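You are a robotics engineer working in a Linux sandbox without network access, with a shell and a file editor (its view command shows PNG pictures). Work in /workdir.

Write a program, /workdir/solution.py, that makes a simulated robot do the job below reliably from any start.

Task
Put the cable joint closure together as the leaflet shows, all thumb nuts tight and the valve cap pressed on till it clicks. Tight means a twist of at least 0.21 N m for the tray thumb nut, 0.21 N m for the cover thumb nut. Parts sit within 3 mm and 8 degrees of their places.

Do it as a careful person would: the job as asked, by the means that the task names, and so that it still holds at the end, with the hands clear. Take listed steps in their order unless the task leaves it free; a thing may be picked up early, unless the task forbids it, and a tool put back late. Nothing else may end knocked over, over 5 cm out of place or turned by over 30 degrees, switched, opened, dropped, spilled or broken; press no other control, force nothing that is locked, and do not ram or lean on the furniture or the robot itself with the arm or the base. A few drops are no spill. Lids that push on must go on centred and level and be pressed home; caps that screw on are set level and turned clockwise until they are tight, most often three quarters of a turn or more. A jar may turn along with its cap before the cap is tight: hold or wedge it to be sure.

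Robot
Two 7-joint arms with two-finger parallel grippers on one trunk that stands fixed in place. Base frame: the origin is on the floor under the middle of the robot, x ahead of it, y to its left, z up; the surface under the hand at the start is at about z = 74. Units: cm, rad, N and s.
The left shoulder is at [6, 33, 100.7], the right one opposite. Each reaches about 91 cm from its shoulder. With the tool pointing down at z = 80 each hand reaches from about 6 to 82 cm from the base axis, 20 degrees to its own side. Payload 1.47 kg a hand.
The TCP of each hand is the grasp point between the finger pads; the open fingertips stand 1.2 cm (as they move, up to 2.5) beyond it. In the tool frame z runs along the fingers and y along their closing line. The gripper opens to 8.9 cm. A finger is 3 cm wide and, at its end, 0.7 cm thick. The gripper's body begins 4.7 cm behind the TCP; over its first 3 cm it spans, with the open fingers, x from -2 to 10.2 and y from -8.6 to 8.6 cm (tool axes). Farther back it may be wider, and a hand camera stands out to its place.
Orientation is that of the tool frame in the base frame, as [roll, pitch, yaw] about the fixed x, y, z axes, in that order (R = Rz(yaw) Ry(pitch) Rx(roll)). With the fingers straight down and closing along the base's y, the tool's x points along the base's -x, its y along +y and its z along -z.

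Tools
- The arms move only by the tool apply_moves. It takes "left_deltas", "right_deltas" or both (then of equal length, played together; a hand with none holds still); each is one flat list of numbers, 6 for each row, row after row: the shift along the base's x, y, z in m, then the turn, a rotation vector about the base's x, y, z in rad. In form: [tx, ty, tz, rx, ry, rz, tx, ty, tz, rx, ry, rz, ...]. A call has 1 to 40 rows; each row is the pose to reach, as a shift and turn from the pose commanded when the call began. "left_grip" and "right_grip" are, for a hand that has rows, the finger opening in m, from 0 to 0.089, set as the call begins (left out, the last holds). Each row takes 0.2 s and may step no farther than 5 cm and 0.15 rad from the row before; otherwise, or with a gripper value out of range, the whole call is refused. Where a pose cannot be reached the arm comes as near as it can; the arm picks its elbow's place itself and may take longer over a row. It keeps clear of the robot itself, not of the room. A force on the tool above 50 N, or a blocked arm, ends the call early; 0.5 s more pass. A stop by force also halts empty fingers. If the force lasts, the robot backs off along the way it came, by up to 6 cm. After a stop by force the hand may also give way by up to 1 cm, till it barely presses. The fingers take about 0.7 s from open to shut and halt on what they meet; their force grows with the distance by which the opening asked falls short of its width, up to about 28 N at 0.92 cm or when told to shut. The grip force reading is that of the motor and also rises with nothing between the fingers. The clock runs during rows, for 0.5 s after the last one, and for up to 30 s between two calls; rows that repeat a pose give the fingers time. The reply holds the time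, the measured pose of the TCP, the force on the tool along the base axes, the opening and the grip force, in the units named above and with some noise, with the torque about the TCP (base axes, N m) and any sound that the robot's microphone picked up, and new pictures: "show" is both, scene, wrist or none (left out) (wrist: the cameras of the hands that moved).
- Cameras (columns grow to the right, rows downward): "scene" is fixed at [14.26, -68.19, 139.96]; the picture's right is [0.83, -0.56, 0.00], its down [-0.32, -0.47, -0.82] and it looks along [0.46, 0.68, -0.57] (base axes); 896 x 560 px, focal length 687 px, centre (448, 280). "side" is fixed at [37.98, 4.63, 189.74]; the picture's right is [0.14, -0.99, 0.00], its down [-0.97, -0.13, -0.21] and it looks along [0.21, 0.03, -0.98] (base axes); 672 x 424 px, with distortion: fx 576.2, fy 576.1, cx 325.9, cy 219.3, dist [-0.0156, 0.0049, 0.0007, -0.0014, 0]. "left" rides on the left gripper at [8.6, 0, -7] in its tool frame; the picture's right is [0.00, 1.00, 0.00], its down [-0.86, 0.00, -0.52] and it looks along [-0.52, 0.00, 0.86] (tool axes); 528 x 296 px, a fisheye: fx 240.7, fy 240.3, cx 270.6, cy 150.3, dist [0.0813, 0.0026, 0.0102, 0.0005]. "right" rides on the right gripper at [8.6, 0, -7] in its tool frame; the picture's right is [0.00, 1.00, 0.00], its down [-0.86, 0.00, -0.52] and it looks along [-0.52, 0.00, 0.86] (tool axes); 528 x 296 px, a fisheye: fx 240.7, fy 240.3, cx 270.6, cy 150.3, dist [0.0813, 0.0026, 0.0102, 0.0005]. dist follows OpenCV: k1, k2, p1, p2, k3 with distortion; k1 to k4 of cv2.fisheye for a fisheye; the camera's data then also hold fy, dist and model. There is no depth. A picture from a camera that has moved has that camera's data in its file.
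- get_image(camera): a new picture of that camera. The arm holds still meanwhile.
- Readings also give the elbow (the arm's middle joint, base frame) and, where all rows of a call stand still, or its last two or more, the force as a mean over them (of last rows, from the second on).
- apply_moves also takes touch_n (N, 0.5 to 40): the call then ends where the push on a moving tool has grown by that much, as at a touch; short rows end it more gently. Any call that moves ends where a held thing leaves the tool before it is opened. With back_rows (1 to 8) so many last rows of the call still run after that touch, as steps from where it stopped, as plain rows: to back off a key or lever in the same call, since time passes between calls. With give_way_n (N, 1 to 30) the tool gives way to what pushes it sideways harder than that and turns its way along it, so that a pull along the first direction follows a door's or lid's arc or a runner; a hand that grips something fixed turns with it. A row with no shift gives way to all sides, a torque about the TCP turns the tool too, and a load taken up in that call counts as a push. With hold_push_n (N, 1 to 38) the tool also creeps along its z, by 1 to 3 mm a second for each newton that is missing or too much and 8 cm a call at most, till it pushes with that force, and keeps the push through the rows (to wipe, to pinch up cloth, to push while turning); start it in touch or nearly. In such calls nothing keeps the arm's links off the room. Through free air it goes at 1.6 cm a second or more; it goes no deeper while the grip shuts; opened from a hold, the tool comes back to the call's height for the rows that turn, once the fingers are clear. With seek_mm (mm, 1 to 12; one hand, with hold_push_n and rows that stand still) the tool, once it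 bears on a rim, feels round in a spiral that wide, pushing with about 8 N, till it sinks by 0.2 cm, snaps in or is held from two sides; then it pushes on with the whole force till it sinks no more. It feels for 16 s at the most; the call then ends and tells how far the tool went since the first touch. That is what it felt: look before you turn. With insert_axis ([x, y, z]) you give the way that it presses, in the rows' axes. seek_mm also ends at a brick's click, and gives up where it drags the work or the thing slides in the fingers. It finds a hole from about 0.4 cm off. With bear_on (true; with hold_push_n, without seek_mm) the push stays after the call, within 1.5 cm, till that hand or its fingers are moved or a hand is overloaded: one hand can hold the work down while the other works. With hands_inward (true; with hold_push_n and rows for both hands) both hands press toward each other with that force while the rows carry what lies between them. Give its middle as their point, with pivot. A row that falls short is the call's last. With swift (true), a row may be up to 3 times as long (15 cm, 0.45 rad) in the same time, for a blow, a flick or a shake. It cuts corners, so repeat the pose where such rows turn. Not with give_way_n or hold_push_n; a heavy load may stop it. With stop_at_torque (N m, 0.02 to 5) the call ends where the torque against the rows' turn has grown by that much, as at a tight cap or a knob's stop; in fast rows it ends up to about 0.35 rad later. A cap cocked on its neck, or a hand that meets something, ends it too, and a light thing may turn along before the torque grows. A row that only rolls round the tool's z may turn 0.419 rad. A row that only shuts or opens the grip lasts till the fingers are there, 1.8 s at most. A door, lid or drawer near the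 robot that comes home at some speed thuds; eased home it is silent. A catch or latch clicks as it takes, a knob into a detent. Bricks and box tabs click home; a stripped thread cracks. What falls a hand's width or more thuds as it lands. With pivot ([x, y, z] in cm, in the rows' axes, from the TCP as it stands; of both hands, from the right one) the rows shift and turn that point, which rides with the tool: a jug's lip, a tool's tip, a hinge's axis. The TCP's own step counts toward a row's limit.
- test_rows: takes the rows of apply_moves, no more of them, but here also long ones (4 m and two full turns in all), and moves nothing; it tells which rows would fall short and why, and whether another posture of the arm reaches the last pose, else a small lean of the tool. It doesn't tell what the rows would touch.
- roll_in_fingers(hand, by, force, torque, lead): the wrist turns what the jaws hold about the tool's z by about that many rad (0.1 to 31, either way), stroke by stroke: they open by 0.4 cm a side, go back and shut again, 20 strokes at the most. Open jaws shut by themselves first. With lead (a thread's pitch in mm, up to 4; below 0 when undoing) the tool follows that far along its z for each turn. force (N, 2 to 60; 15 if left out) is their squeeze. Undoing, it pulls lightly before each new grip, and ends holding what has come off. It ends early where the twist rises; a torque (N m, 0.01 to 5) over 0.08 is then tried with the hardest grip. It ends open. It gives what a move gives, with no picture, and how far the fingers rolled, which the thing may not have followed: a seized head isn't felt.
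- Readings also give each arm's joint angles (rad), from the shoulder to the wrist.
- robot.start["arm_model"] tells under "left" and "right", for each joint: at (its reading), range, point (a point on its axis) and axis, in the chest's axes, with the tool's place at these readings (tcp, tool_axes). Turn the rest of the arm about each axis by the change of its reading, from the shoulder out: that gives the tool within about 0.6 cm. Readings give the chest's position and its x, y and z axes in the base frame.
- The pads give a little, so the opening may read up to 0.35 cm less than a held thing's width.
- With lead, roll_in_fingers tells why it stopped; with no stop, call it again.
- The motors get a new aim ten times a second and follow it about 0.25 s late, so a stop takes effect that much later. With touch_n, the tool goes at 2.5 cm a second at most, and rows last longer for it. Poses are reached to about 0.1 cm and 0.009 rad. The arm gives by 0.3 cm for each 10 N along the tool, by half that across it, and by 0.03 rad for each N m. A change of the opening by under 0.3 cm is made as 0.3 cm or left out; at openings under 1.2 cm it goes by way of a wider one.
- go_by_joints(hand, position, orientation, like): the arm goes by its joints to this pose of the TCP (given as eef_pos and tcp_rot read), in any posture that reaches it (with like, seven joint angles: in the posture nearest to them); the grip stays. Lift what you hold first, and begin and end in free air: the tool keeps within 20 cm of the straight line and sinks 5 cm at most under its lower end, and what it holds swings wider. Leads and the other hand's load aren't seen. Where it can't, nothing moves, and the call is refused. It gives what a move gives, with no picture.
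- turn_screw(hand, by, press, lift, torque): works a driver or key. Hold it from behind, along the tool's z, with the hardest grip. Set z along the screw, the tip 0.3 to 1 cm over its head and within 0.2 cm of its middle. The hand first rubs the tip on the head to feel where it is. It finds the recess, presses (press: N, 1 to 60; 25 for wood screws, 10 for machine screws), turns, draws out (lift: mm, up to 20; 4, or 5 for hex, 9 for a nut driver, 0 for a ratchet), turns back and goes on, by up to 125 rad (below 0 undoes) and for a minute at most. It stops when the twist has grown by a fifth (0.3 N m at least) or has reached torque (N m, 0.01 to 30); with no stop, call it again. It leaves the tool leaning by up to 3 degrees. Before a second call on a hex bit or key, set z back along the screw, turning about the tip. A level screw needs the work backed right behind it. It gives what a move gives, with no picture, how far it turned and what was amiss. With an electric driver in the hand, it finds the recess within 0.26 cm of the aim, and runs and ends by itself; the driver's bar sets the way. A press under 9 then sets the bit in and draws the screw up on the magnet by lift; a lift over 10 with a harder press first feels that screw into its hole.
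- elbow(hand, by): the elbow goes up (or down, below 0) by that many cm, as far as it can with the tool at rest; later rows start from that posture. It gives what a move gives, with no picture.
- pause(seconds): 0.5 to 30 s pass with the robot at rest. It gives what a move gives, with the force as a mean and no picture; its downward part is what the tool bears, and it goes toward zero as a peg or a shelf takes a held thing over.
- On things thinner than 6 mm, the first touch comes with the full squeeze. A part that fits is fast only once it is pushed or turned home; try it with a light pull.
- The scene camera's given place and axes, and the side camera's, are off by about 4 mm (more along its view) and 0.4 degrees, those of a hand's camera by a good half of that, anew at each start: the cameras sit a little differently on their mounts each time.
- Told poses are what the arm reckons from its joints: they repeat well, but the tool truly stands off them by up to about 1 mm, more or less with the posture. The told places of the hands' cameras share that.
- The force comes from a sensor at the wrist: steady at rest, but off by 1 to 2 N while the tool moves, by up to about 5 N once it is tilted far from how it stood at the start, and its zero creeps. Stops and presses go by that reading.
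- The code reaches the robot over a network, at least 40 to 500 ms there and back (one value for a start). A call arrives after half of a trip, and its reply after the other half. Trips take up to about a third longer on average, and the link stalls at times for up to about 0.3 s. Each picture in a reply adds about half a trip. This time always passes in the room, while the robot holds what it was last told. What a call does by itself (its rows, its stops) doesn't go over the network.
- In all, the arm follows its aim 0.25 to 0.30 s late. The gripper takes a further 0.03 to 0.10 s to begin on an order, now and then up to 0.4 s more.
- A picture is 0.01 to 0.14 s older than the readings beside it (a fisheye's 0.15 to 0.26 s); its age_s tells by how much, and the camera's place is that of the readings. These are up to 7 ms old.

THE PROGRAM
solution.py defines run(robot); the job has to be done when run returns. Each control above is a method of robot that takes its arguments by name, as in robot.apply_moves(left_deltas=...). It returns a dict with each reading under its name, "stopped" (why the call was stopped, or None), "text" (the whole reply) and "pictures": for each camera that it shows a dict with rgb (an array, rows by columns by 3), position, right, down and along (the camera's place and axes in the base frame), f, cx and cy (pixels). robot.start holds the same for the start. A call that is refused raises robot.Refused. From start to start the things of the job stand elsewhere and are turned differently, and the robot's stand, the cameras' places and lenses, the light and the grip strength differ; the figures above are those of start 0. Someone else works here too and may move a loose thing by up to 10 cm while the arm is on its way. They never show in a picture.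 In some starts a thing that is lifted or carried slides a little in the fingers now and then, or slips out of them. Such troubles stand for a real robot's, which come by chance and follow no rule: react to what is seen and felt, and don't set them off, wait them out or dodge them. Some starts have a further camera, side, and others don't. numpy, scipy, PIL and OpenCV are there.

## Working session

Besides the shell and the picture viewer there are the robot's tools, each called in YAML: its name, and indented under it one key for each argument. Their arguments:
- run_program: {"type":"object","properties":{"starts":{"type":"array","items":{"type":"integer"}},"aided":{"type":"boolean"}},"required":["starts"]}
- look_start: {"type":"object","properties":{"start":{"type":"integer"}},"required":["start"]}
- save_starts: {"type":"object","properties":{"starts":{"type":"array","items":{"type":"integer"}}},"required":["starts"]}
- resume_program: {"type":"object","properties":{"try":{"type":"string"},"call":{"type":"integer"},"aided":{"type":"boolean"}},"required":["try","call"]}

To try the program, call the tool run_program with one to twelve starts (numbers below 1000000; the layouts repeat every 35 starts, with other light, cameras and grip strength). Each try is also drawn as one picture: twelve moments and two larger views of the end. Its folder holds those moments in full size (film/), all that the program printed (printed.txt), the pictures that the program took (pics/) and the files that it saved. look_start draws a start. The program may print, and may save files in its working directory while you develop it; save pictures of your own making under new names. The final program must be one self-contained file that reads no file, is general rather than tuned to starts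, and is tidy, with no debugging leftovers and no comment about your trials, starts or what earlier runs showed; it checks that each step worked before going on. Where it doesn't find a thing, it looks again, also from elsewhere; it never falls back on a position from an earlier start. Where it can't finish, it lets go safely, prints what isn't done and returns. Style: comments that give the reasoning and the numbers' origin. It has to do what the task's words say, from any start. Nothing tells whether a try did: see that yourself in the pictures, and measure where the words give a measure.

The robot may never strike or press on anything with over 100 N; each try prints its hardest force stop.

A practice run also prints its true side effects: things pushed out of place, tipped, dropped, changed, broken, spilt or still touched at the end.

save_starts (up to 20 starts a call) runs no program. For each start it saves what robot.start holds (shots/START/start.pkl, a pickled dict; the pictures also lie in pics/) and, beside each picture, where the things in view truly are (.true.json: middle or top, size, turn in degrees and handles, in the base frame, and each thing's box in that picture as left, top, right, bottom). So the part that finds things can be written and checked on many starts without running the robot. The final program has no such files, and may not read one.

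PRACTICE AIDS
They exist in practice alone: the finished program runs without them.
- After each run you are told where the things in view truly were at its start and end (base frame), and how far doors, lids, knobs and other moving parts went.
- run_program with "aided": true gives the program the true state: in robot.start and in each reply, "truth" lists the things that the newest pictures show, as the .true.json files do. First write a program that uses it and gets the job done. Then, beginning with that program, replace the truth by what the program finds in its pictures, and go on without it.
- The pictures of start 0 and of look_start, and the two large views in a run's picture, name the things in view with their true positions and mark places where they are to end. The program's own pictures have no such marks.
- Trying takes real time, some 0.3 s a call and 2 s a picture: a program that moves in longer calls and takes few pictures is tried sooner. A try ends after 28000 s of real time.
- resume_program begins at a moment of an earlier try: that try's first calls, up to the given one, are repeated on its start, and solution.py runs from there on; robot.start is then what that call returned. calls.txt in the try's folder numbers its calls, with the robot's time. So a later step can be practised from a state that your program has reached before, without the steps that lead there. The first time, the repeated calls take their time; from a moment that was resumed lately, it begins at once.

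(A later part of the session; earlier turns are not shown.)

```bash
cd /workdir && wc -l src/*.py && cat src/f_arm.py src/g_plan.py
```

```text
   91 src/a_geo.py
  194 src/b_shape.py
  226 src/c_parts.py
  125 src/d_view.py
  282 src/e_find.py
  184 src/f_arm.py
  140 src/g_plan.py
  601 src/h_job.py
 1843 total
# ------------------------------------------------------------------------------------------------
# Arms
# ------------------------------------------------------------------------------------------------

DOWN = frame(turn=(np.pi, 0, 0))    # fingers down, camera on the +x side
WRIST_RANGE = 2.7                   # the last joint stops at 3.05 rad either way
MAX_LEAN = 1.1                      # leaning farther brings the hand's body down on the bench
WIDE_OPEN = 8.9


class Setback(Exception):
    """Something went wrong that another attempt may mend."""


class Slipped(Setback):
    """The part is no longer between the fingers."""

    def __init__(self):
        super().__init__("it slipped out of the fingers")


def lean_and_yaw(tool):
    """A tool pose as a yaw of the downward tool, then a lean about a level axis."""
    lean = unit(np.array([tool[1, 2], -tool[0, 2], 0])) * (np.pi - tilt(tool))
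    upright = frame(turn=-lean) @ tool
    return lean, np.arctan2(upright[1, 0], upright[0, 0])


class Arm:
    """One arm: its latest readings, what it can reach, and straight moves between poses."""

    def __init__(self, robot, hand):
        self.robot, self.hand = robot, hand
        chest = frame(robot.start["chest position"])
        chest[:3, :3] = np.array(robot.start["chest axes"]).T
        self.shoulder = carry(chest, robot.start["arm_model"][hand]["point"][0])
        self.side = np.sign(self.shoulder[1])
        self.read(robot.start)
        self.aim = self.pose    # the commanded pose, from which all rows count
        self.camera = Camera(robot.start["pictures"][hand], self.pose)
        self.holding = False

    def read(self, reply):
        value = {key[len(self.hand) + 1:]: reply[key] for key in reply if key.startswith(self.hand)}
        self.pose = frame(value["eef_pos"], Rotation.from_euler("xyz", value["tcp_rot"]).as_rotvec())
        self.opening = value["width"]
        self.force = np.array(value["contact_force"])
        self.torque = np.array(value["wrist_torque"])
        self.joints = np.array(value["joint angles"])
        # How far the wrist is wound anticlockwise from having the camera away from the shoulder.
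        self.wound = self.joints[6] * self.side
        return reply

    def view(self, reply):
        return View(reply["pictures"][self.hand]["rgb"], self.camera, self.pose, self.opening)

    def bearing(self, tool):
        x, y = tool[:2, 3] - self.shoulder[:2]
        return np.arctan2(y, x)

    def slack(self, tool):
        """How much farther the arm could stretch.

        From the arm model: the wrist lies 24.7 cm behind the TCP and 7.6 cm off the tool's axis,
        and gets 64.9 cm from the shoulder; the last half centimetre is left unused.
        """
        x, y, z = carry(inverse(tool), self.shoulder)
        return 64.4 - np.hypot(z + 24.7, np.hypot(x, y) - 7.6)

    def winding(self, tool):
        """How far the wrist would be wound with the tool in this pose."""
        return wrap(lean_and_yaw(tool)[1] - self.bearing(tool))

    def strain(self, tool):
        """A cost for holding the tool so: 0 is easy, inf impossible."""
        lean, wound, slack = np.pi - tilt(tool), abs(self.winding(tool)), self.slack(tool)
        if slack < 0 or lean > MAX_LEAN or wound > WRIST_RANGE:
            return np.inf
        across = max(0, -self.side * self.bearing(tool) - 0.6)
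        return 2 * lean + 0.02 * wound ** 4 + 0.5 * np.exp(-slack / 2) + across

    def within_reach(self, tool):
        """The pose, leaned outward as far as it takes to get there."""
        axis = np.array([np.sin(self.bearing(tool)), -np.cos(self.bearing(tool)), 0])
        while self.slack(tool) < 0 and tilt(tool) > np.pi - MAX_LEAN:
            tool = nudged(tool, turn=0.02 * axis)
        return tool

    def path(self, waypoints, step, turn_step):
        """Row poses along straight lines; the wrist turns the way that avoids its end stop."""
        here, rows = self.aim, []
        lean, yaw = lean_and_yaw(here)
        unwrapped = self.bearing(here) + self.wound
        yaw = unwrapped + wrap(yaw - unwrapped)
        for there in waypoints:
            new_lean, new_yaw = lean_and_yaw(there)
            nearest = yaw if abs(wrap(new_yaw - yaw)) < 0.3 else self.bearing(there)
            new_yaw = nearest + wrap(new_yaw - nearest)
            shift = there[:3, 3] - here[:3, 3]
            turn = abs(new_yaw - yaw) + np.linalg.norm(new_lean - lean)
            count = max(1, int(np.ceil(max(np.linalg.norm(shift) / step, turn / turn_step))))
            for t in np.arange(1, count + 1) / count:
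                rows.append(frame(here[:3, 3] + t * shift, lean + t * (new_lean - lean))
                            @ flat(yaw=yaw + t * (new_yaw - yaw)) @ DOWN)
            here, lean, yaw = there, new_lean, new_yaw
        return rows

    def play(self, rows, opening=None, anchored=False, **options):
        """Send row poses, 40 to a call, and keep track of the commanded pose.

        No reply tells that pose, so after a stop or a push it is taken from the measured one,
        and put right by later moves unless the hand is then anchored to something fixed.
        """
        if opening is not None:
            options[self.hand + "_grip"] = float(np.clip(opening, 0, WIDE_OPEN)) / 100
        for start in range(0, len(rows), 40):
            some = rows[start:start + 40]
            deltas = [np.r_[(row[:3, 3] - self.aim[:3, 3]) / 100, turn_between(self.aim, row)]
                      for row in some]
            options[self.hand + "_deltas"] = np.concatenate(deltas).tolist()
            reply = self.read(self.robot.apply_moves(**options))
            if reply["stopped"] or "hold_push_n" in options:
                self.aim = self.pose
                if "left the tool" in (reply["stopped"] or ""):
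                    raise Slipped
                break
            miss, twist = self.pose[:3, 3] - some[-1][:3, 3], turn_between(some[-1], self.pose)
            error = max(np.linalg.norm(miss), 10 * np.linalg.norm(twist))
            # A miss of under 1.5 mm is mostly the arm's own play; a larger one is in the count.
            trust = 0 if anchored else 0.3 if error < 0.15 else 1
            self.aim = nudged(some[-1], trust * miss, trust * twist)
            if error > 2.5:     # a hard push leaves up to 1.6 cm in the count
                raise Setback("the %s arm fell short" % self.hand)
        return reply

    def move(self, *waypoints, step=4.5, **options):
        """Go through the waypoints in rows just inside the limits of 5 cm and 0.15 rad."""
        return self.play(self.path(waypoints, step, 0.3 if "swift" in options else 0.14), **options)

    def feel(self, goal, force=4.0, step=0.45):
        """Move gently toward a pose; returns how far short of it the tool met something."""
        stopped = self.move(goal, step=step, touch_n=force)["stopped"]
        return np.linalg.norm(self.pose[:3, 3] - goal[:3, 3]) if stopped else 0.0

    def push(self, force, **options):
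        """Press straight down for 1.6 s."""
        return self.play([self.aim] * 8, hold_push_n=force, insert_axis=[0, 0, -1], **options)

    def grip(self, opening):
        return self.move(self.aim, opening=opening)

    def look(self, *waypoints, **options):
        """Move, then take a picture.  Two still rows cover the picture's age and the arm's lag."""
        reply = self.move(*waypoints, waypoints[-1], waypoints[-1], show="wrist", **options)
        if reply["stopped"]:
            raise Setback("the %s hand met something" % self.hand)
        return self.view(reply)

    def screw(self, angle, shift=(0, 0, 0), step=0.41, **options):
        """Turn clockwise about the tool's axis; the first, still row lets the fingers finish."""
        shares = np.linspace(0, 1, int(np.ceil(abs(angle) / step)) + 1)
        rows = [nudged(self.aim @ flat(yaw=t * angle), t * np.array(shift)) for t in shares]
        return self.play(rows, **options)

    def straighten(self):
        """Bring the elbow back up.  Left to itself it drifts aside until a joint meets its stop."""
        if max(abs(self.joints[[2, 4]])) > 1.8:
            self.unfold()
        elif abs(np.sin(self.joints[1]) * np.sin(self.joints[2])) > 0.3:
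            self.read(self.robot.elbow(hand=self.hand, by=30))
            self.aim = self.pose

    def unfold(self):
        """Rise well clear of everything, then go by joints to the plain, elbow-up posture."""
        bearing, height = self.bearing(self.pose), TABLE + 26
        with suppress(Setback):
            self.move(self.within_reach(raised(self.aim, height - self.aim[2, 3])))
        place = self.shoulder[:2] + 48 * np.array([np.cos(bearing), np.sin(bearing)])
        self.read(self.robot.go_by_joints(
            hand=self.hand, position=[*place, height], orientation=[np.pi, 0, bearing],
            like=[-self.side * bearing, 0, 0, 1.6, 0, 1.5, 0]))
        self.aim = self.pose


# ------------------------------------------------------------------------------------------------
# Choosing grasps
# ------------------------------------------------------------------------------------------------

CRUISE = TABLE + 15.0   # TCP height at which any held part clears the studs, and a nut the valve
TIP_MARGIN = 0.12       # fingertips stay this far above the bench
ROOMY, SNUG = 0.7, 0.3  # air between each finger and the part, before and after holding it
CLOCK = np.arange(12) * np.pi / 6


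@dataclass
class Plan:
    """How one arm takes a part, and where to."""
    pick: np.ndarray            # the tool's pose in the part's frame, as the fingers close
    grasp: np.ndarray           # the same once they have squared the part up between them
    width: float
    fits: bool                  # whether it goes to its seat, or only to a better place to take it
    arm: Arm = None
    goal: np.ndarray = None     # the part's pose at the end
    air: float = ROOMY


def hand_points(opening):
    """Points all over the hand and its camera's bracket, in the tool's frame."""
    points = []
    for low, high in [*gripper_shape(opening).boxes, np.array([(2, -3, -13), (11.5, 3, -5.2)])]:
        counts = np.ceil((high - low) / (0.6 if (high - low).max() < 4 else 1.3)).astype(int) + 1
        block = grid(*map(np.linspace, low, high, counts))
        points.append(block[((block == low) | (block == high)).any(1)])
    return np.vstack(points)


def crowding(tool, opening, blockers):
    """A cost for how close the hand comes to other things, there and on the last 2 cm in."""
    points = hand_points(opening)
    if carry(tool, points[points[:, 2] < -4.6])[:, 2].min() < TABLE + 0.5:
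        return np.inf
    room = clearance(carry(tool, np.vstack([points, points - (0, 0, 2)])), blockers)
    # The hand's model is on the large side, so a slight overlap is still worth a gentle try.
    return np.inf if room < -0.6 else max(0, 1.2 - room) ** 2 + (8 - 20 * room) * (room < 0)


def blindness(tool, blockers):
    """A cost for having other things between the camera and the part, on the last 3 cm in."""
    sight = np.linspace((8.6, 0, -10), (0.7, 0, 0), 15)
    return 2.0 * (clearance(carry(tool, sight), blockers) < 0.6)


def grasps(kind, pose, skews=(0,)):
    """Costs and plans, as yet without arm or goal, of the ways to hold a part that lies so.

    The hand may lean about the fingers' closing line.  With a skew it also leans along that line,
    as far as both fingers still meet the part.
    """
    if kind.shape.is_round:
        grips, skews = [(yaw, kind.grips[0][1]) for yaw in CLOCK / 2], (0,)
    else:
        grips = kind.grips
    # A tray that lies far off can be taken by its near end.
    offsets = (0, -2.5, 2.5, -5, 5) if 6 < kind.shape.high[0] < 8 else (0,)
    for (yaw, width), flip, offset, lean, skew in itertools.product(
            grips, (0, np.pi), offsets, np.arange(-12, 12) * np.pi / 12, skews):
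        square = flat(offset, 0, kind.tip + kind.bite, yaw + flip) @ frame(turn=(0, lean, 0)) @ DOWN
        askew = square @ frame(turn=(skew * min(0.4, 1.2 * kind.bite / width), 0, 0))
        tool = pose @ askew
        if tilt(tool) < np.pi - MAX_LEAN:
            continue
        # A leaning finger reaches lowest with one corner, so that corner is brought to the part.
        tool = tool @ frame((tool[2, 0], 0, kind.bite - finger_length(width)))
        corners = grid(both(1.5), both(width / 2 + 1), [finger_length(width)])
        tool = raised(tool, max(0, TABLE + TIP_MARGIN - carry(tool, corners)[:, 2].min()))
        fits = width == kind.grips[0][1] and abs(lean) < (0.01 if kind.twist else 0.3) and not skew
        pick = inverse(pose) @ tool
        if fits:
            pick = raised(pick, max(0, kind.tip - carry(pick, corners)[:, 2].min()))
        cost = 0.02 * offset ** 2 + 0.5 * (width != kind.grips[0][1]) + 4 * abs(skew)
        yield cost, Plan(pick, square @ inverse(askew) @ pick, width, fits)


def likenesses(kind, pose):
    """All poses in which the part sits the same as in this one."""
    return [pose @ flat(yaw=yaw) for yaw in (CLOCK if kind.shape.is_round else (0, np.pi))]


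def cheapest(options, pose, blockers):
    """Cost and plan of the best of the (cost so far, plan) options, once crowding is counted."""
    best, taking = (np.inf, None), {}
    for cost, plan in sorted(options, key=first):
        if cost >= best[0]:
            break
        if id(plan.pick) not in taking:
            blind = blindness(pose @ plan.pick, blockers)
            taking[id(plan.pick)] = min(
                (crowding(pose @ plan.pick, plan.width + 2 * air, blockers) + blind + risk, air)
                for air, risk in ((ROOMY, 0), (SNUG, 0.7)))
        extra, plan.air = taking[id(plan.pick)]
        if cost + extra < best[0]:
            cost += extra + crowding(plan.goal @ plan.grasp, plan.width + 2 * SNUG, blockers)
            best = min(best, (cost, plan), key=first)
    return best


def fitting_options(arms, kind, pose, seat):
    """Ways to take a part from where it lies straight to its seat."""
    for (cost, plan), arm in itertools.product(grasps(kind, pose), arms):
        taking = cost + arm.strain(pose @ plan.pick) if plan.fits else np.inf
        for goal in likenesses(kind, seat) if np.isfinite(taking) else ():
            start, end = arm.winding(pose @ plan.pick), arm.winding(goal @ plan.grasp)
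            # A nut needs room for a long first stroke, to catch the thread.
            if not kind.twist or end > 1.0:
                yield (taking + arm.strain(goal @ plan.grasp) + 0.05 * abs(end - start),
                       replace(plan, arm=arm, goal=goal))


def stood_at(spot, yaw, way_up, kind, plan):
    """A held part's pose when it, or else a fingertip, comes down on the bench; and its drop."""
    pose = nudged(way_up, np.r_[spot, 0] - way_up[:3, 3], (0, 0, yaw))
    corners = carry(pose @ plan.grasp, grid(both(1.5), [0], [finger_length(plan.width)]))
    bottom = underside(kind.shape, pose)
    drop = max(0, bottom - corners[:, 2].min() + TIP_MARGIN / 2)
    return raised(pose, TABLE - bottom + drop), drop


def staging_options(arms, kind, pose, seat, spot):
    """Ways to stand a part on a free spot from which it can be fitted.

    One that is upside down takes two such moves: the first lays it on its side.
    """
    onward = [min([10, *map(first, fitting_options(arms, kind, flat(*spot, TABLE, yaw), seat))])
              for yaw in CLOCK[:1 if kind.shape.is_round else 6]]
    turns = (0, -1, 1) if tilt(pose) > 2 else (0,)
    for (cost, plan), arm, quarters in itertools.product(grasps(kind, pose, (0, -1, 1)), arms, turns):
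        taking = cost + arm.strain(pose @ plan.pick) + 3 * abs(quarters)
        way_up = frame(turn=plan.grasp[:3, 1] * quarters * np.pi / 2)
        for index, yaw in enumerate(CLOCK if np.isfinite(taking) else ()):
            goal, drop = stood_at(spot, yaw, way_up, kind, plan)
            yield (taking + arm.strain(goal @ plan.grasp) + 3 * drop + onward[index % len(onward)],
                   replace(plan, arm=arm, goal=goal, fits=False))
```

```bash
cd /workdir && cat src/h_job.py | head -420
```

```text
# ------------------------------------------------------------------------------------------------
# The bench: what lies where, and getting about over it
# ------------------------------------------------------------------------------------------------

AREA = ((26, -72), (100, 64))   # the part of the bench that the two arms cover
# Large and vivid things come first: once found, they rule out false finds in and on them.
WANTED = {SHELL: 1, COVER: 1, BLUE_TRAY: 1, ORANGE_TRAY: 2, GREEN_TRAY: 1, LID: 1, LINK: 1,
          LEAFLET: 1, CARTRIDGE: 1, RED_SEAL: 2, COVER_NUT: 5, CAP: 1, GREY_SEAL: 2}


class Bench:
    """Keeps track of the things, and moves the hands between them."""

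    def __init__(self, robot):
        self.robot, self.troubles = robot, (Setback, robot.Refused)
        self.arms = [Arm(robot, "left"), Arm(robot, "right")]
        self.things = []
        self.at_first = [], []              # the first views, and the parts as they lay in them
        self.clutter = np.zeros((0, 3))     # points of the bench where nothing may be stood

    def all(self, kind):
        return [thing for thing in self.things if thing.kind is kind]

    @property
    def shell(self):
        return self.all(SHELL)[0]

    def park(self, arm):
        rest = flat(44, 50 * arm.side, TABLE + 24) @ DOWN
        if gap(arm.aim, rest) > 2:
            self.travel(arm, rest, arm.move)

    def route(self, arm, goal):
        """Waypoints up, across and down; across bends toward the shoulder to miss the leaflet."""
        ends = [arm.within_reach(raised(tool, max(0, CRUISE - tool[2, 3]))) for tool in (arm.aim, goal)]
        hand = hand_points(WIDE_OPEN)[::3]
        for back in (0, 8, 16):
            bends = [nudged(end, (-back, 0, 0)) for end in ends if back and end[0, 3] > 60]
            waypoints = [ends[0], *bends, ends[1], goal]
            rooms = [clearance(carry(row, hand), solids(self.all(LEAFLET)))
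                     for row in arm.path(waypoints, 4, 0.3)]
            if min(rooms) >= min(1.5, rooms[0], rooms[-1]):
                break
        return waypoints

    def travel(self, arm, goal, go, **options):
        """Take a hand to a pose in free air, by the arm's move or look."""
        goal = arm.within_reach(goal)
        if not arm.holding:
            arm.straighten()
        try:
            return go(*self.route(arm, goal), step=6, swift=True, **options)
        except Slipped:
            raise
        except Setback:
            arm.unfold()    # the arm cannot get there from the posture it was in
            return go(*self.route(arm, goal), **options)

    def look_from(self, arm, tool, **options):
        """A view from this tool pose, once the other arm is out of the way."""
        for other in self.arms:
            if other is not arm:
                self.park(other)
        return self.travel(arm, tool, arm.look, **options)

    def look_down(self, arm, x, y, height):
        """A view from this place; leaning the tool by 0.45 rad points the camera nearly down."""
        tool = DOWN @ frame(turn=(0, 0.45, 0))
        tool[:3, 3] = (x, y, TABLE + height) - carry(tool, arm.camera.mount[:3, 3])
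        return self.look_from(arm, tool, opening=None if arm.holding else WIDE_OPEN)

    def look_around(self, pose):
        """Four views of the surroundings of a pose, far enough apart to see behind the shell."""
        x, y = np.clip(pose[:2, 3], (46, -50), (72, 50))
        return [self.look_down(self.nearest_arm(pose), x + dx, y + dy, 29)
                for dx, dy in rectangle(both(12), both(8))]

    def look_closely(self, thing, pose):
        """Views of a thing from three sides, as near as it and the things around it allow."""
        arm, shape, blockers = self.nearest_arm(pose), thing.kind.shape, solids(self.things, thing)
        above = np.r_[carry(pose, shape.middle)[:2], carry(pose, shape.points)[:, 2].max() + 3.5]
        hand, views = hand_points(WIDE_OPEN), []
        for yaw in (-2.1, 0, 2.1):
            tools = (arm.within_reach(raised(flat(*above, arm.bearing(pose) + yaw) @ DOWN, height))
                     for height in np.arange(shape.radius - 1, 30))
            tool = next((tool for tool in tools if clearance(carry(tool, hand), blockers) > 1.5), None)
            if tool is not None:
                views.append(self.look_from(arm, tool))
        return views

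    def sweep(self, second=False):
        """Views of the whole bench; a second sweep is lower and looks from between the first's."""
        places = [(50, 41), (78, 41), (78, 13), (50, 13)]
        if second:
            places = [(42, 52), (64, 52), (82, 30), (64, 27), (74, 3), (56, 3), (38, 3), (40, 27)]
        return [self.look_down(arm, x, y * arm.side, 27 if second else 36)
                for arm in self.arms for x, y in places]

    def circle_shell(self):
        """Views that differ only by a turn of the wrist: they show where the tool's true axis is."""
        views = []
        for arm in self.arms[::-1]:
            tool = flat(*self.shell.pose[:2, 3], CRUISE + 3, arm.bearing(self.shell.pose)) @ DOWN
            while arm.slack(tool) < 1:
                tool = tool @ flat(x=-0.5)
            views += [self.look_from(arm, tool @ flat(yaw=yaw)) for yaw in (-2.1, 0, 2.1)]
        return views

    def calibrate(self, views):
        """Find the shell and calibrate both cameras on it; returns the views, or None."""
        self.things = []
        if not self.gather(views, [SHELL]):
            return None
        shell, close = self.shell, self.circle_shell()
        score, pose = follow(SHELL.shape, shell.pose, close[-1:], [])
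        note("still", score, pose)
        if score < SEEN:
            return None     # it was moved meanwhile
        for _ in range(2):
            for arm in self.arms:
                own = [view for view in views + close if view.camera is arm.camera]
                shell.pose = calibrate(arm.camera, SHELL.shape, shell.pose,
                                       best_views(own, SHELL.shape, shell.pose, 6))
                note("calib", arm.hand, shell.pose, arm.camera.mount[:3, 3], arm.camera.centre, arm.camera.focal)
            note("ends", [round(float(edge_match(SHELL.shape, p, close, [])), 3) for p in likenesses(SHELL, shell.pose)])
            # Only the cartridge ring and the earth pins tell its ends apart.
            shell.pose = max(likenesses(SHELL, shell.pose),
                             key=lambda pose: edge_match(SHELL.shape, pose, close, []))
        shell.seat = np.eye(4)
        return views + close

    def gather(self, views, kinds):
        """Add those things of these kinds that are still missing; returns whether all are there."""
        for kind in kinds:
            missing, blockers = WANTED[kind] - len(self.all(kind)), solids(self.things)
            if missing:
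                note("search", kind.name)
                found = search_bench(kind.shape, TABLE + kind.stand, views, blockers, AREA, missing)
                poses = distinct(kind.shape, found, blockers, SEEN)
                self.things += [Thing(kind, pose) for pose in poses[:missing]]
        return all(len(self.all(kind)) == WANTED[kind] for kind in kinds)

    def survey(self):
        """Find every part, looking again from elsewhere if one does not show."""
        views = (self.calibrate([arm.view(self.robot.start) for arm in self.arms] + self.sweep())
                 or self.calibrate(self.sweep(second=True)) or self.calibrate(self.sweep()))
        if not views:
            raise Setback("the shell is nowhere to be seen")
        if not self.gather(views, WANTED):
            again = self.sweep(second=True)
            self.gather(again, WANTED)
            views += again
        for dull, vivid in DULLER.items():
            tones = {thing: vividness(vivid.shape, thing.pose, views, solids(self.things, thing))
                     for thing in self.all(vivid)}
            note("tones", np.array(list(tones.values()), float))
            if len(tones) == WANTED[vivid] or min(tones.values(), default=1) < VIVID:
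                min(tones, key=tones.get).kind = dull
        self.at_first = views, solids(self.things)
        # All that is neither mat nor a part is clutter, and so is the rack under the lid.
        points = grid(*(np.arange(low - 4, high, 1.5) for low, high in zip(*AREA)), [TABLE])
        self.clutter = points[(colour_share(points, "mat", views, []) < 0.15)
                              & (self.room(points, *self.all(LID)) > 1.5)]

    def room(self, points, *but):
        """How far each point is from the nearest known thing."""
        return np.min([shape.box_distance(carry(inverse(pose), points))
                       for shape, pose in solids(self.things, *but)], axis=0)

    def free_spot(self, thing, seat, arm=None):
        """A place on the bare mat with room for the hand, in easy reach of the arms concerned."""
        points = grid(np.arange(30, 72, 1.5), np.arange(-50, 50, 1.5), [TABLE + 0.5])
        room = np.minimum(self.room(points, thing), cKDTree(self.clutter).query(points)[0] + 1)
        room -= np.hypot(*thing.kind.shape.high[:2])
        cost = np.maximum(0, 6 - room) ** 2 + 0.02 * np.linalg.norm(points - thing.pose[:3, 3], axis=1)
        for user in (arm or self.nearest_arm(thing.pose), self.nearest_arm(seat)):
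            away = np.linalg.norm(points[:, :2] - user.shoulder[:2], axis=1)
            cost += 0.1 * np.maximum(0, abs(away - 51) - 11) ** 2
        return points[cost.argmin(), :2]

    def nearest_arm(self, pose):
        return min(self.arms, key=lambda arm: np.linalg.norm(arm.shoulder - pose[:3, 3]))

    def track(self, thing, views, freedom=ON_BENCH):
        """Bring a thing's pose up to date; returns whether it is still about where it was."""
        blockers = solids(self.things, thing)
        score, pose = follow(thing.kind.shape, thing.pose, views, blockers, freedom)
        note("track", thing.kind.name, score, pose, pose[:3, 3] - thing.pose[:3, 3])
        if score > SEEN:
            thing.pose = pose
        return score > SEEN

    def track_work(self, view):
        """Measure the shell, or the cover once that hides it; returns whether it had stayed put."""
        work = [thing for thing in self.things if thing.seat is not None]
        base = next((thing for thing in work if thing.kind is COVER), self.shell)
        stayed = self.track(base, [view], NEAR_BENCH)
        if not stayed:
            blockers = solids(self.things, *work)
            found = search_bench(base.kind.shape, base.pose[2, 3], self.sweep(), blockers,
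                                 surroundings(base.pose))
            poses = distinct(base.kind.shape, found, [], SEEN)
            if not poses:
                raise Setback("the shell is nowhere to be seen")
            base.pose = min(likenesses(base.kind, poses[0]),
                            key=lambda pose: np.linalg.norm(turn_between(pose, base.pose)))
        origin = base.pose @ inverse(base.seat)
        for thing in work:
            thing.pose = origin @ thing.seat
        return stayed

    def find_again(self, thing):
        """Look for a thing that was moved or has fallen: around its last place, then all over."""
        if not (self.find_in(thing, self.look_around(thing.pose), surroundings(thing.pose))
                or self.find_in(thing, self.sweep(second=True), AREA)):
            raise Setback("it is nowhere to be seen")

    def find_in(self, thing, views, area):
        """Search an area for a thing and look closely at what may be it; returns whether it was."""
        kind, shape, blockers = thing.kind, thing.kind.shape, solids(self.things, thing)
        for rough in self.sightings(thing, views, area)[:4]:
            close = best_views(self.look_closely(thing, rough) + views, shape, rough)
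            score, pose = fit_fallen(shape, carry(rough, shape.heart), close, blockers, [rough])
            note("close", score, pose)
            if not distinct(shape, [(score, pose)], alike(shape, blockers), SURE):
                continue
            if kind not in (DULLER.values() if vividness(shape, pose, close, blockers) < VIVID else DULLER):
                # The lid is a plain plate: whichever face is up is its top.
                thing.pose = rolled(shape, pose, 2 * (kind is LID and pose[2, 2] < 0))
                note("found again", kind.name, thing.pose)
                return True
        return False

    def sightings(self, thing, views, area):
        """Rough poses of what may be a thing, the likeliest first."""
        shape, blockers = thing.kind.shape, solids(self.things, thing)
        first_views, parts = self.at_first

        def is_new(spot):
            """Whether this is not something else of the same colour, that lay here all along."""
            points = spot + grid(*[np.linspace(-0.3, 0.3, 4) * shape.radius] * 2, [0])
            then, now = (colour_share(points, shape.colour, *seen).mean()
                         for seen in ((first_views, parts), (views, blockers)))
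            return then < 0.6 * now or clearance(spot[None], alike(shape, parts)) < 1.5

        spots = likely_spots(shape, views, blockers, area, TABLE + np.arange(0.8, 12, 0.8))
        found = [fit_fallen(shape, spot, views, blockers)
                 for spot in itertools.islice(filter(is_new, spots), 6)]
        upright = search_bench(shape, TABLE + thing.kind.stand, views, blockers, area)
        found += [(score, pose) for score, pose in upright if is_new(carry(pose, shape.heart))]
        return distinct(shape, found, alike(shape, blockers), 0.35)


def alike(shape, blockers):
    """Those of the (shape, pose) pairs that could be taken for this shape."""
    return [other for other in blockers if other[0].colour == shape.colour]


def surroundings(pose):
    """The area in which a thing ends up that is moved by 10 cm, or falls and bounces."""
    return np.clip(pose[:2, 3] + [(-21, -21), (21, 21)], *AREA)


# ------------------------------------------------------------------------------------------------
# Fitting one part
# ------------------------------------------------------------------------------------------------

PITCH = 0.1     # the studs are M6


class Step:
    """Takes one part to its seat, and deals with what goes wrong on the way."""

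    def __init__(self, bench, kind, seat):
        self.bench, self.kind, self.seat = bench, kind, seat
        self.thing = self.plan = None
        self.lost = False   # whether the part has to be looked for
        self.failed = []    # tool poses at which taking the part did not work
        self.tare = 0.0     # what the wrist's sensor read before the part was taken

    @property
    def arm(self):
        return self.plan.arm

    @property
    def holding(self):
        return self.plan is not None and self.arm.holding

    @property
    def target(self):
        return self.bench.shell.pose @ self.seat

    @property
    def held(self):
        """Where the part is while it is in the fingers."""
        return self.arm.pose @ inverse(self.plan.grasp)

    @property
    def height(self):
        """How far the held part is above its seat."""
        return self.held[2, 3] - self.target[2, 3]

    def run(self):
        loose = [thing for thing in self.bench.all(self.kind) if thing.seat is None]
        if not loose:
            raise Setback("no %s is to be seen" % self.kind.name)
        self.thing = min(loose, key=lambda thing: self.plan_for(thing)[0])
        for _ in range(10):
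            try:
                if self.attempt():
                    self.thing.seat, self.thing.pose = self.seat, self.target
                    return
            except self.bench.troubles as trouble:
                print("%s: %s" % (self.kind.name, trouble))
                note("SETBACK", self.kind.name, trouble)
                if isinstance(trouble, Slipped):
                    self.arm.holding, self.lost, self.thing.pose = False, True, self.held
        for let_go in (self.put_aside, self.release):
            if self.holding:
                with suppress(*self.bench.troubles):
                    let_go()
        raise Setback("the %s would not go to its place" % self.kind.name)

    def attempt(self):
        """One pick and one place; returns whether the part is now fitted."""
        if self.holding:
            self.put_aside()
        if self.lost:
            self.bench.find_again(self.thing)
        self.approach()
        self.take()
        if not self.plan.fits:
            self.put_down()
            return False
        if not self.started():
            self.insert()
        done = self.tighten() if self.kind.twist else self.press()
        if not (self.looks_seated(self.release()) and done):
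            raise Setback("it is not home yet")
        return True

    def plan_for(self, thing):
        """Cost and plan of the best next move with a thing."""
        bench, kind, pose = self.bench, self.kind, thing.pose

        def tried(tool):
            return sum(gap(tool, other) < 1.5 and np.linalg.norm(turn_between(tool, other)) < 0.4
                       for other in self.failed)

        def best(options):
            options = [(cost + 3 * tried(pose @ plan.pick), plan) for cost, plan in options]
            return cheapest(options, pose, solids(bench.things, thing))

        direct = best(fitting_options(bench.arms, kind, pose, self.target))
        if direct[0] < 5:
            return direct
        spot = bench.free_spot(thing, self.target)
        cost, plan = best(staging_options(bench.arms, kind, pose, self.target, spot))
        return min(direct, (cost + 2, plan), key=first)

    def approach(self):
        """Come up to the part, measuring it from 10 cm and again from just above it."""
        bench, thing = self.bench, self.thing
        self.lost = True
        cost, plan = self.plan_for(thing)
        if plan is None:
            raise Setback("no hand can get at it")
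        self.plan = plan
        note("PLAN", self.kind.name, cost, plan.arm.hand, plan.fits, plan.air, thing.pose, thing.pose @ plan.grasp, plan.goal @ plan.grasp)
        if self.kind is COVER and plan.fits:
            self.hover_until_work_seen()    # once it is held, the cover hides the shell
        tool = thing.pose @ plan.pick
        far = bench.look_from(self.arm, tool @ flat(z=-10), opening=plan.width + 2 * plan.air)
        if bench.track(thing, [far]):
            near = self.arm.look(thing.pose @ plan.pick @ flat(z=-3.2), step=2.5)
            self.lost = not (bench.track(thing, [near])
                             and bench.track(thing, [far, near], NEAR_BENCH))
        if self.lost:
            self.failed.append(tool)    # it may only be glare, which another side does not show
            raise Setback("it is not where it was")

    def take(self):
        """Bring the fingers round the part and close them."""
        arm, plan, tool = self.arm, self.plan, self.thing.pose @ self.plan.pick
        self.tare = arm.force[2]
        arm.move(tool @ flat(z=-2.7), tool, step=0.5, touch_n=4)
        if np.linalg.norm(arm.pose[:3, 3] - tool[:3, 3]) < 0.25:
            arm.grip(0)
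            note("gripped", arm.opening - plan.width, arm.pose[:3, 3] - tool[:3, 3])
            if -0.4 < arm.opening - plan.width < 0.3:   # the pads give by up to 0.35 cm
                # Closing centres the part between the fingers; along the other axes it stays put.
                plan.grasp = plan.grasp @ frame(carry(inverse(tool), arm.pose[:3, 3]) * (1, 0, 1))
                arm.holding = True
                return
            arm.grip(max(plan.width, arm.opening) + 2 * plan.air)
        self.failed.append(tool)
        self.lost = True
        arm.move(arm.within_reach(tool @ flat(z=-8)))
        raise Setback("the fingers did not close on it")

    def started(self):
        """Whether the held part is in its slot, or on its pins, posts or stud.

        To get this low beside them instead, it would have to be a centimetre or more off.
        """
        return gap(self.held, self.target) < 0.9 and self.height < self.kind.lead - 0.2

    def lift(self):
        """Lift the part, unless it brings more along: the cover weighs 4 N, the rest under 1 N."""
        arm, start = self.arm, self.arm.aim
        on_work = SHELL.shape.box_distance(carry(inverse(self.bench.shell.pose), self.held[:3, 3])) < 2
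        for height in (1.2, 4) if on_work else (4,):
            arm.move(arm.within_reach(raised(start, height)), step=1.5)
            note("load", self.tare - arm.force[2])
            if self.tare - arm.force[2] > (7 if self.kind is COVER else 3):
                arm.move(start, step=1)
                self.looks_seated(self.release())
                raise Setback("it is stuck")

    def hover(self):
```

```bash
cd /workdir && sed -n 420,601p src/h_job.py && cat src/a_geo.py
```

```text
    def hover(self):
        """Go to above the part's goal and look."""
        if self.holding and self.arm.pose[2, 3] < CRUISE - 1:
            self.lift()
        tool = self.plan.goal @ self.plan.grasp
        if self.plan.fits and self.kind.shape.radius > 5:
            # A tray hides the middle of the shell; from 2 cm farther on, two studs show beside it.
            tool[:2, 3] = self.plan.goal[:2, 3] + 2 * tool[:2, 0]
        return self.bench.look_from(self.arm, raised(tool, max(3, CRUISE - tool[2, 3])))

    def follow_work(self, view):
        """Bring the shell's pose and the goal up to date; returns False if it had to be sought."""
        if self.kind is COVER and gap(self.thing.pose, self.target) < 8:
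            return True     # the cover hides it
        relative = inverse(self.bench.shell.pose) @ self.plan.goal
        stayed = self.bench.track_work(view)
        self.plan.goal = self.bench.shell.pose @ relative
        return stayed

    def hover_until_work_seen(self):
        """Measure the work, and the part if it is held, from above its seat; returns the view."""
        for _ in range(3):
            view = self.hover()
            if self.holding and not self.measure_grasp(view):
                raise Setback("it has slid in the fingers")
            if self.follow_work(view):
                return view
        raise Setback("the shell is not where it was")

    def measure_grasp(self, view):
        """Correct the grasp from a view of the held part; returns whether it has stayed put."""
        arm, shape, held = self.arm, self.kind.shape, self.held
        if arm.opening < self.plan.width - 0.6:
            raise Slipped
        # It can slide along the tool's x and z, and turn about its y.  From where the camera
        # is these look much alike, so the fit with all three is used only for a plain slide.
        level, free = (refine(shape, held, [view], [], freedom, (12, 8, 5, 3, 2), arm.pose[:3, :3])
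                       for freedom in np.array([(0.2, 0, 0, 0, 0, 0), (0.2, 0.03, 0.2, 0, 0.1, 0)]))
        note("inhand", self.kind.name, ((level - held)[:3, 3] @ arm.pose[:3, :3])[0], (free - held)[:3, 3] @ arm.pose[:3, :3], (turn_between(held, free) @ arm.pose[:3, :3])[1], *[edge_match(shape, p, [view], []) for p in (held, level, free)])
        gain = edge_match(shape, free, [view], []) - edge_match(shape, level, [view], [])
        turned = np.linalg.norm(turn_between(held, free)) > 0.14
        steady = gap(level, held) < 0.3 and gain < (0.05 if turned else 0.25)
        self.thing.pose = nudged(held, 0.6 * (level - held)[:3, 3]) if steady else free
        self.plan.grasp = inverse(self.thing.pose) @ arm.pose
        return steady

    def put_aside(self):
        """Stand the held part on a free spot, to take it afresh."""
        plan, blockers = self.plan, solids(self.bench.things, self.thing)
        spot = self.bench.free_spot(self.thing, self.target, self.arm)
        goals = [stood_at(spot, yaw, plan.goal, self.kind, plan)[0] for yaw in CLOCK]
        plan.fits = False
        plan.goal = min(goals, key=lambda goal: self.arm.strain(goal @ plan.grasp)
                        + crowding(goal @ plan.grasp, plan.width + 2 * SNUG, blockers))
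        self.put_down()

    def put_down(self):
        self.measure_grasp(self.hover())
        goal, tool = self.plan.goal, self.plan.goal @ self.plan.grasp
        if self.arm.feel(raised(tool, -0.5)) > 1.5:
            self.bench.clutter = np.vstack([self.bench.clutter, goal[:3, 3]])
            raise Setback("something lies where it was to be stood")
        self.release()
        self.thing.pose = raised(goal, TABLE - underside(self.kind.shape, goal))

    def release(self):
        """Open a little, draw the fingers out and look back at the part."""
        arm, self.thing.pose = self.arm, self.held
        arm.grip(self.plan.width + 2 * SNUG)
        arm.holding = False
        return arm.look(arm.within_reach(arm.aim @ flat(z=-7)), step=2.5)

    def insert(self):
        """Lower the part toward its seat, feeling round for the way in if it lands on a rim."""
        arm, kind = self.arm, self.kind
        for _ in range(2):
            view, goal = self.hover_until_work_seen(), self.plan.goal
            if kind is COVER_NUT:
                # The cover has a millimetre of play on the studs, so the stud itself is the mark.
                goal = refine(STUD, goal, [view], solids([self.thing]),
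                              np.array([0.1, 0.1, 0, 0, 0, 0]), (3, 2, 1.5))
                note("stud", goal[:3, 3] - self.plan.goal[:3, 3], edge_match(STUD, goal, [view], solids([self.thing])))
            tool = goal @ self.plan.grasp
            arm.move(raised(tool, kind.lead + 1.2), raised(tool, kind.lead + 0.8), step=2.5)
            arm.feel(raised(tool, -0.3))
            note("touch", kind.name, arm.pose[:3, 3] - tool[:3, 3])
            # A chamfer needs only a steady push.  The search comes last, for if the part
            # is in after all, it drags the shell about.
            for search in ({}, {"seek_mm": 3}):
                if not self.started():
                    arm.push(min(kind.push, 10), **search)
                    note("seek" if search else "push", kind.name, arm.pose[:3, 3] - tool[:3, 3])
            if self.started():
                return
        raise Setback("it did not go in")

    def press(self):
        """Push the part home; returns whether it got there, and the cap with a click."""
        arm, push, replies = self.arm, self.kind.push, ""
        for _ in range(6):
            before = self.height
            replies += arm.push(push)["text"]
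            note("pressed", self.kind.name, (self.held - self.target)[:3, 3], arm.force)
            if before - self.height < 0.1 or (self.height < 0.2 and arm.force[2] > 0.75 * push):
                break
        if self.kind is CAP:
            return "snap" in replies or "click" in replies
        return self.height < 0.3

    def tighten(self):
        """Run the nut down and twist it tight; returns whether the wrist felt enough twist."""
        arm, width = self.arm, self.plan.width
        arm.screw(arm.wound + WRIST_RANGE, step=0.3, hold_push_n=4)     # a push catches the thread
        place, lowest = arm.pose[:3, 3].copy(), arm.pose[2, 3] - self.height

        def wind_back(to):
            place[2] = max(place[2], lowest)
            arm.screw(min(arm.wound - to, -0.5), place - arm.aim[:3, 3], opening=width + 1.0)

        # It takes six turns, or seven strokes.  Half the grip is enough, and lets the nut run true.
        for _ in range(12):
            wind_back(WRIST_RANGE)
            stroke = arm.wound + WRIST_RANGE
            place[2] -= PITCH * stroke / (2 * np.pi)
            if arm.screw(stroke, (0, 0, -PITCH * stroke / (2 * np.pi)), opening=width - 0.45,
                         anchored=True, stop_at_torque=0.1)["stopped"]:
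                wind_back(1.0)
                if self.twist_tight():
                    return True
            if arm.opening < width - 0.3:
                raise Slipped
        return False

    def twist_tight(self):
        """Turn in small steps with the hardest grip, reading the twist at rest after each.

        It grows by about 0.4 N m a radian and a reading scatters by 0.04 N m, so two readings have
        to be a third above what is asked.  A weak grip slips round the nut before that; then three
        readings that are a tenth above have to do.
        """
        arm, asked = self.arm, self.kind.twist
        zero, twists = arm.torque[2], [0, 0]
        for _ in range(30):
            arm.screw(0.07, opening=0, anchored=True)
            twists.append(arm.torque[2] - zero)
            if sorted(twists)[-2] > 1.33 * asked:
                break
        note("twist", np.array(twists[2:]))
        twists.sort()
        return twists[-2] > 1.33 * asked or twists[-3] > 1.1 * asked

    def looks_seated(self, view):
        """Whether the picture shows the part within the task's 3 mm and 8 degrees of its seat."""
        self.lost = True
        if not self.follow_work(view):
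            return False
        goal, blockers = self.plan.goal, solids(self.bench.things, self.thing)
        # One view tells little about depth, but in its seat the part is free only in height.
        in_seat, as_left = (best_fit(self.kind.shape, [guess], [view], blockers,
                                     np.array([0.05, 0.05, 0.5, 0.01, 0.01, 0.02]))
                            for guess in (goal, self.thing.pose))
        score, pose = as_left if as_left[0] > in_seat[0] + 0.1 else in_seat
        note("seated", self.kind.name, score, carry(inverse(self.bench.shell.pose), pose[:3, 3]) - self.seat[:3, 3], turn_between(goal, pose))
        if score > SEEN:
            self.lost, self.thing.pose = False, pose
        turn = tilt(pose) if self.kind.shape.is_round else np.linalg.norm(turn_between(goal, pose))
        return score > SEEN and np.linalg.norm((pose - goal)[:3, 3]) < 0.3 and turn < np.radians(8)


def run(robot):
    bench, todo = Bench(robot), list(STEPS)
    try:
        bench.survey()
        while todo:
            Step(bench, *todo[0]).run()
            todo.pop(0)
    except bench.troubles as trouble:
        print("Stopped: %s." % trouble)
        print("Not fitted: %s." % ", ".join(kind.name for kind, _ in todo))
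    for arm in bench.arms:
        with suppress(*bench.troubles):
            bench.park(arm)
"""Assemble the cable joint closure as its leaflet shows.

Order (leaflet panels 2 to 7): four seals, desiccant cartridge and earth link, the splice trays
(blue, orange, green, brown from the bottom up), tray lid and its brass nut, the cover, its four
yellow nuts and the valve cap.

Everything is found by fitting small CAD-like models to the edges in the hand cameras' pictures.
Lengths are in cm, angles in rad, forces in N.  A pose is a 4 x 4 matrix.
"""
import itertools
from contextlib import suppress
from dataclasses import dataclass, replace

import cv2
import numpy as np
from scipy.spatial import cKDTree
from scipy.spatial.transform import Rotation

TABLE = 74.0    # height of the bench top, from the task


# ------------------------------------------------------------------------------------------------
# Poses
# ------------------------------------------------------------------------------------------------

def frame(shift=(0, 0, 0), turn=(0, 0, 0)):
    """The pose with this origin and this rotation vector."""
    pose = np.eye(4)
    pose[:3, :3] = cv2.Rodrigues(np.array(turn, float))[0]
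    pose[:3, 3] = shift
    return pose


def flat(x=0.0, y=0.0, z=0.0, yaw=0.0):
    return frame((x, y, z), (0, 0, yaw))


def inverse(pose):
    back = np.eye(4)
    back[:3, :3] = pose[:3, :3].T
    back[:3, 3] = -pose[:3, 3] @ pose[:3, :3]
    return back


def carry(pose, points):
    """Points given in a frame, expressed in that frame's parent."""
    return np.asarray(points, float) @ pose[:3, :3].T + pose[:3, 3]


def nudged(pose, shift=(0, 0, 0), turn=(0, 0, 0)):
    """The pose shifted along, and turned in place about, its parent's axes."""
    moved = frame(turn=turn) @ pose
    moved[:3, 3] = pose[:3, 3] + shift
    return moved


def raised(pose, by):
    return nudged(pose, (0, 0, by))


def turn_between(a, b):
    """The rotation vector, in the parent's axes, that takes pose a to pose b."""
    return Rotation.from_matrix(b[:3, :3] @ a[:3, :3].T).as_rotvec()


def tilt(pose):
    """The angle between a pose's z and straight up."""
    return float(np.arccos(np.clip(pose[2, 2], -1, 1)))


def gap(a, b):
    """Horizontal distance between two poses."""
    return float(np.hypot(*(a[:2, 3] - b[:2, 3])))


def wrap(angle):
    return (angle + np.pi) % (2 * np.pi) - np.pi


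def unit(vectors):
    return vectors / (np.linalg.norm(vectors, axis=-1, keepdims=True) + 1e-12)


def first(pair):
    return pair[0]


def grid(*axes):
    return np.stack(np.meshgrid(*axes, indexing="ij"), -1).reshape(-1, len(axes))
```

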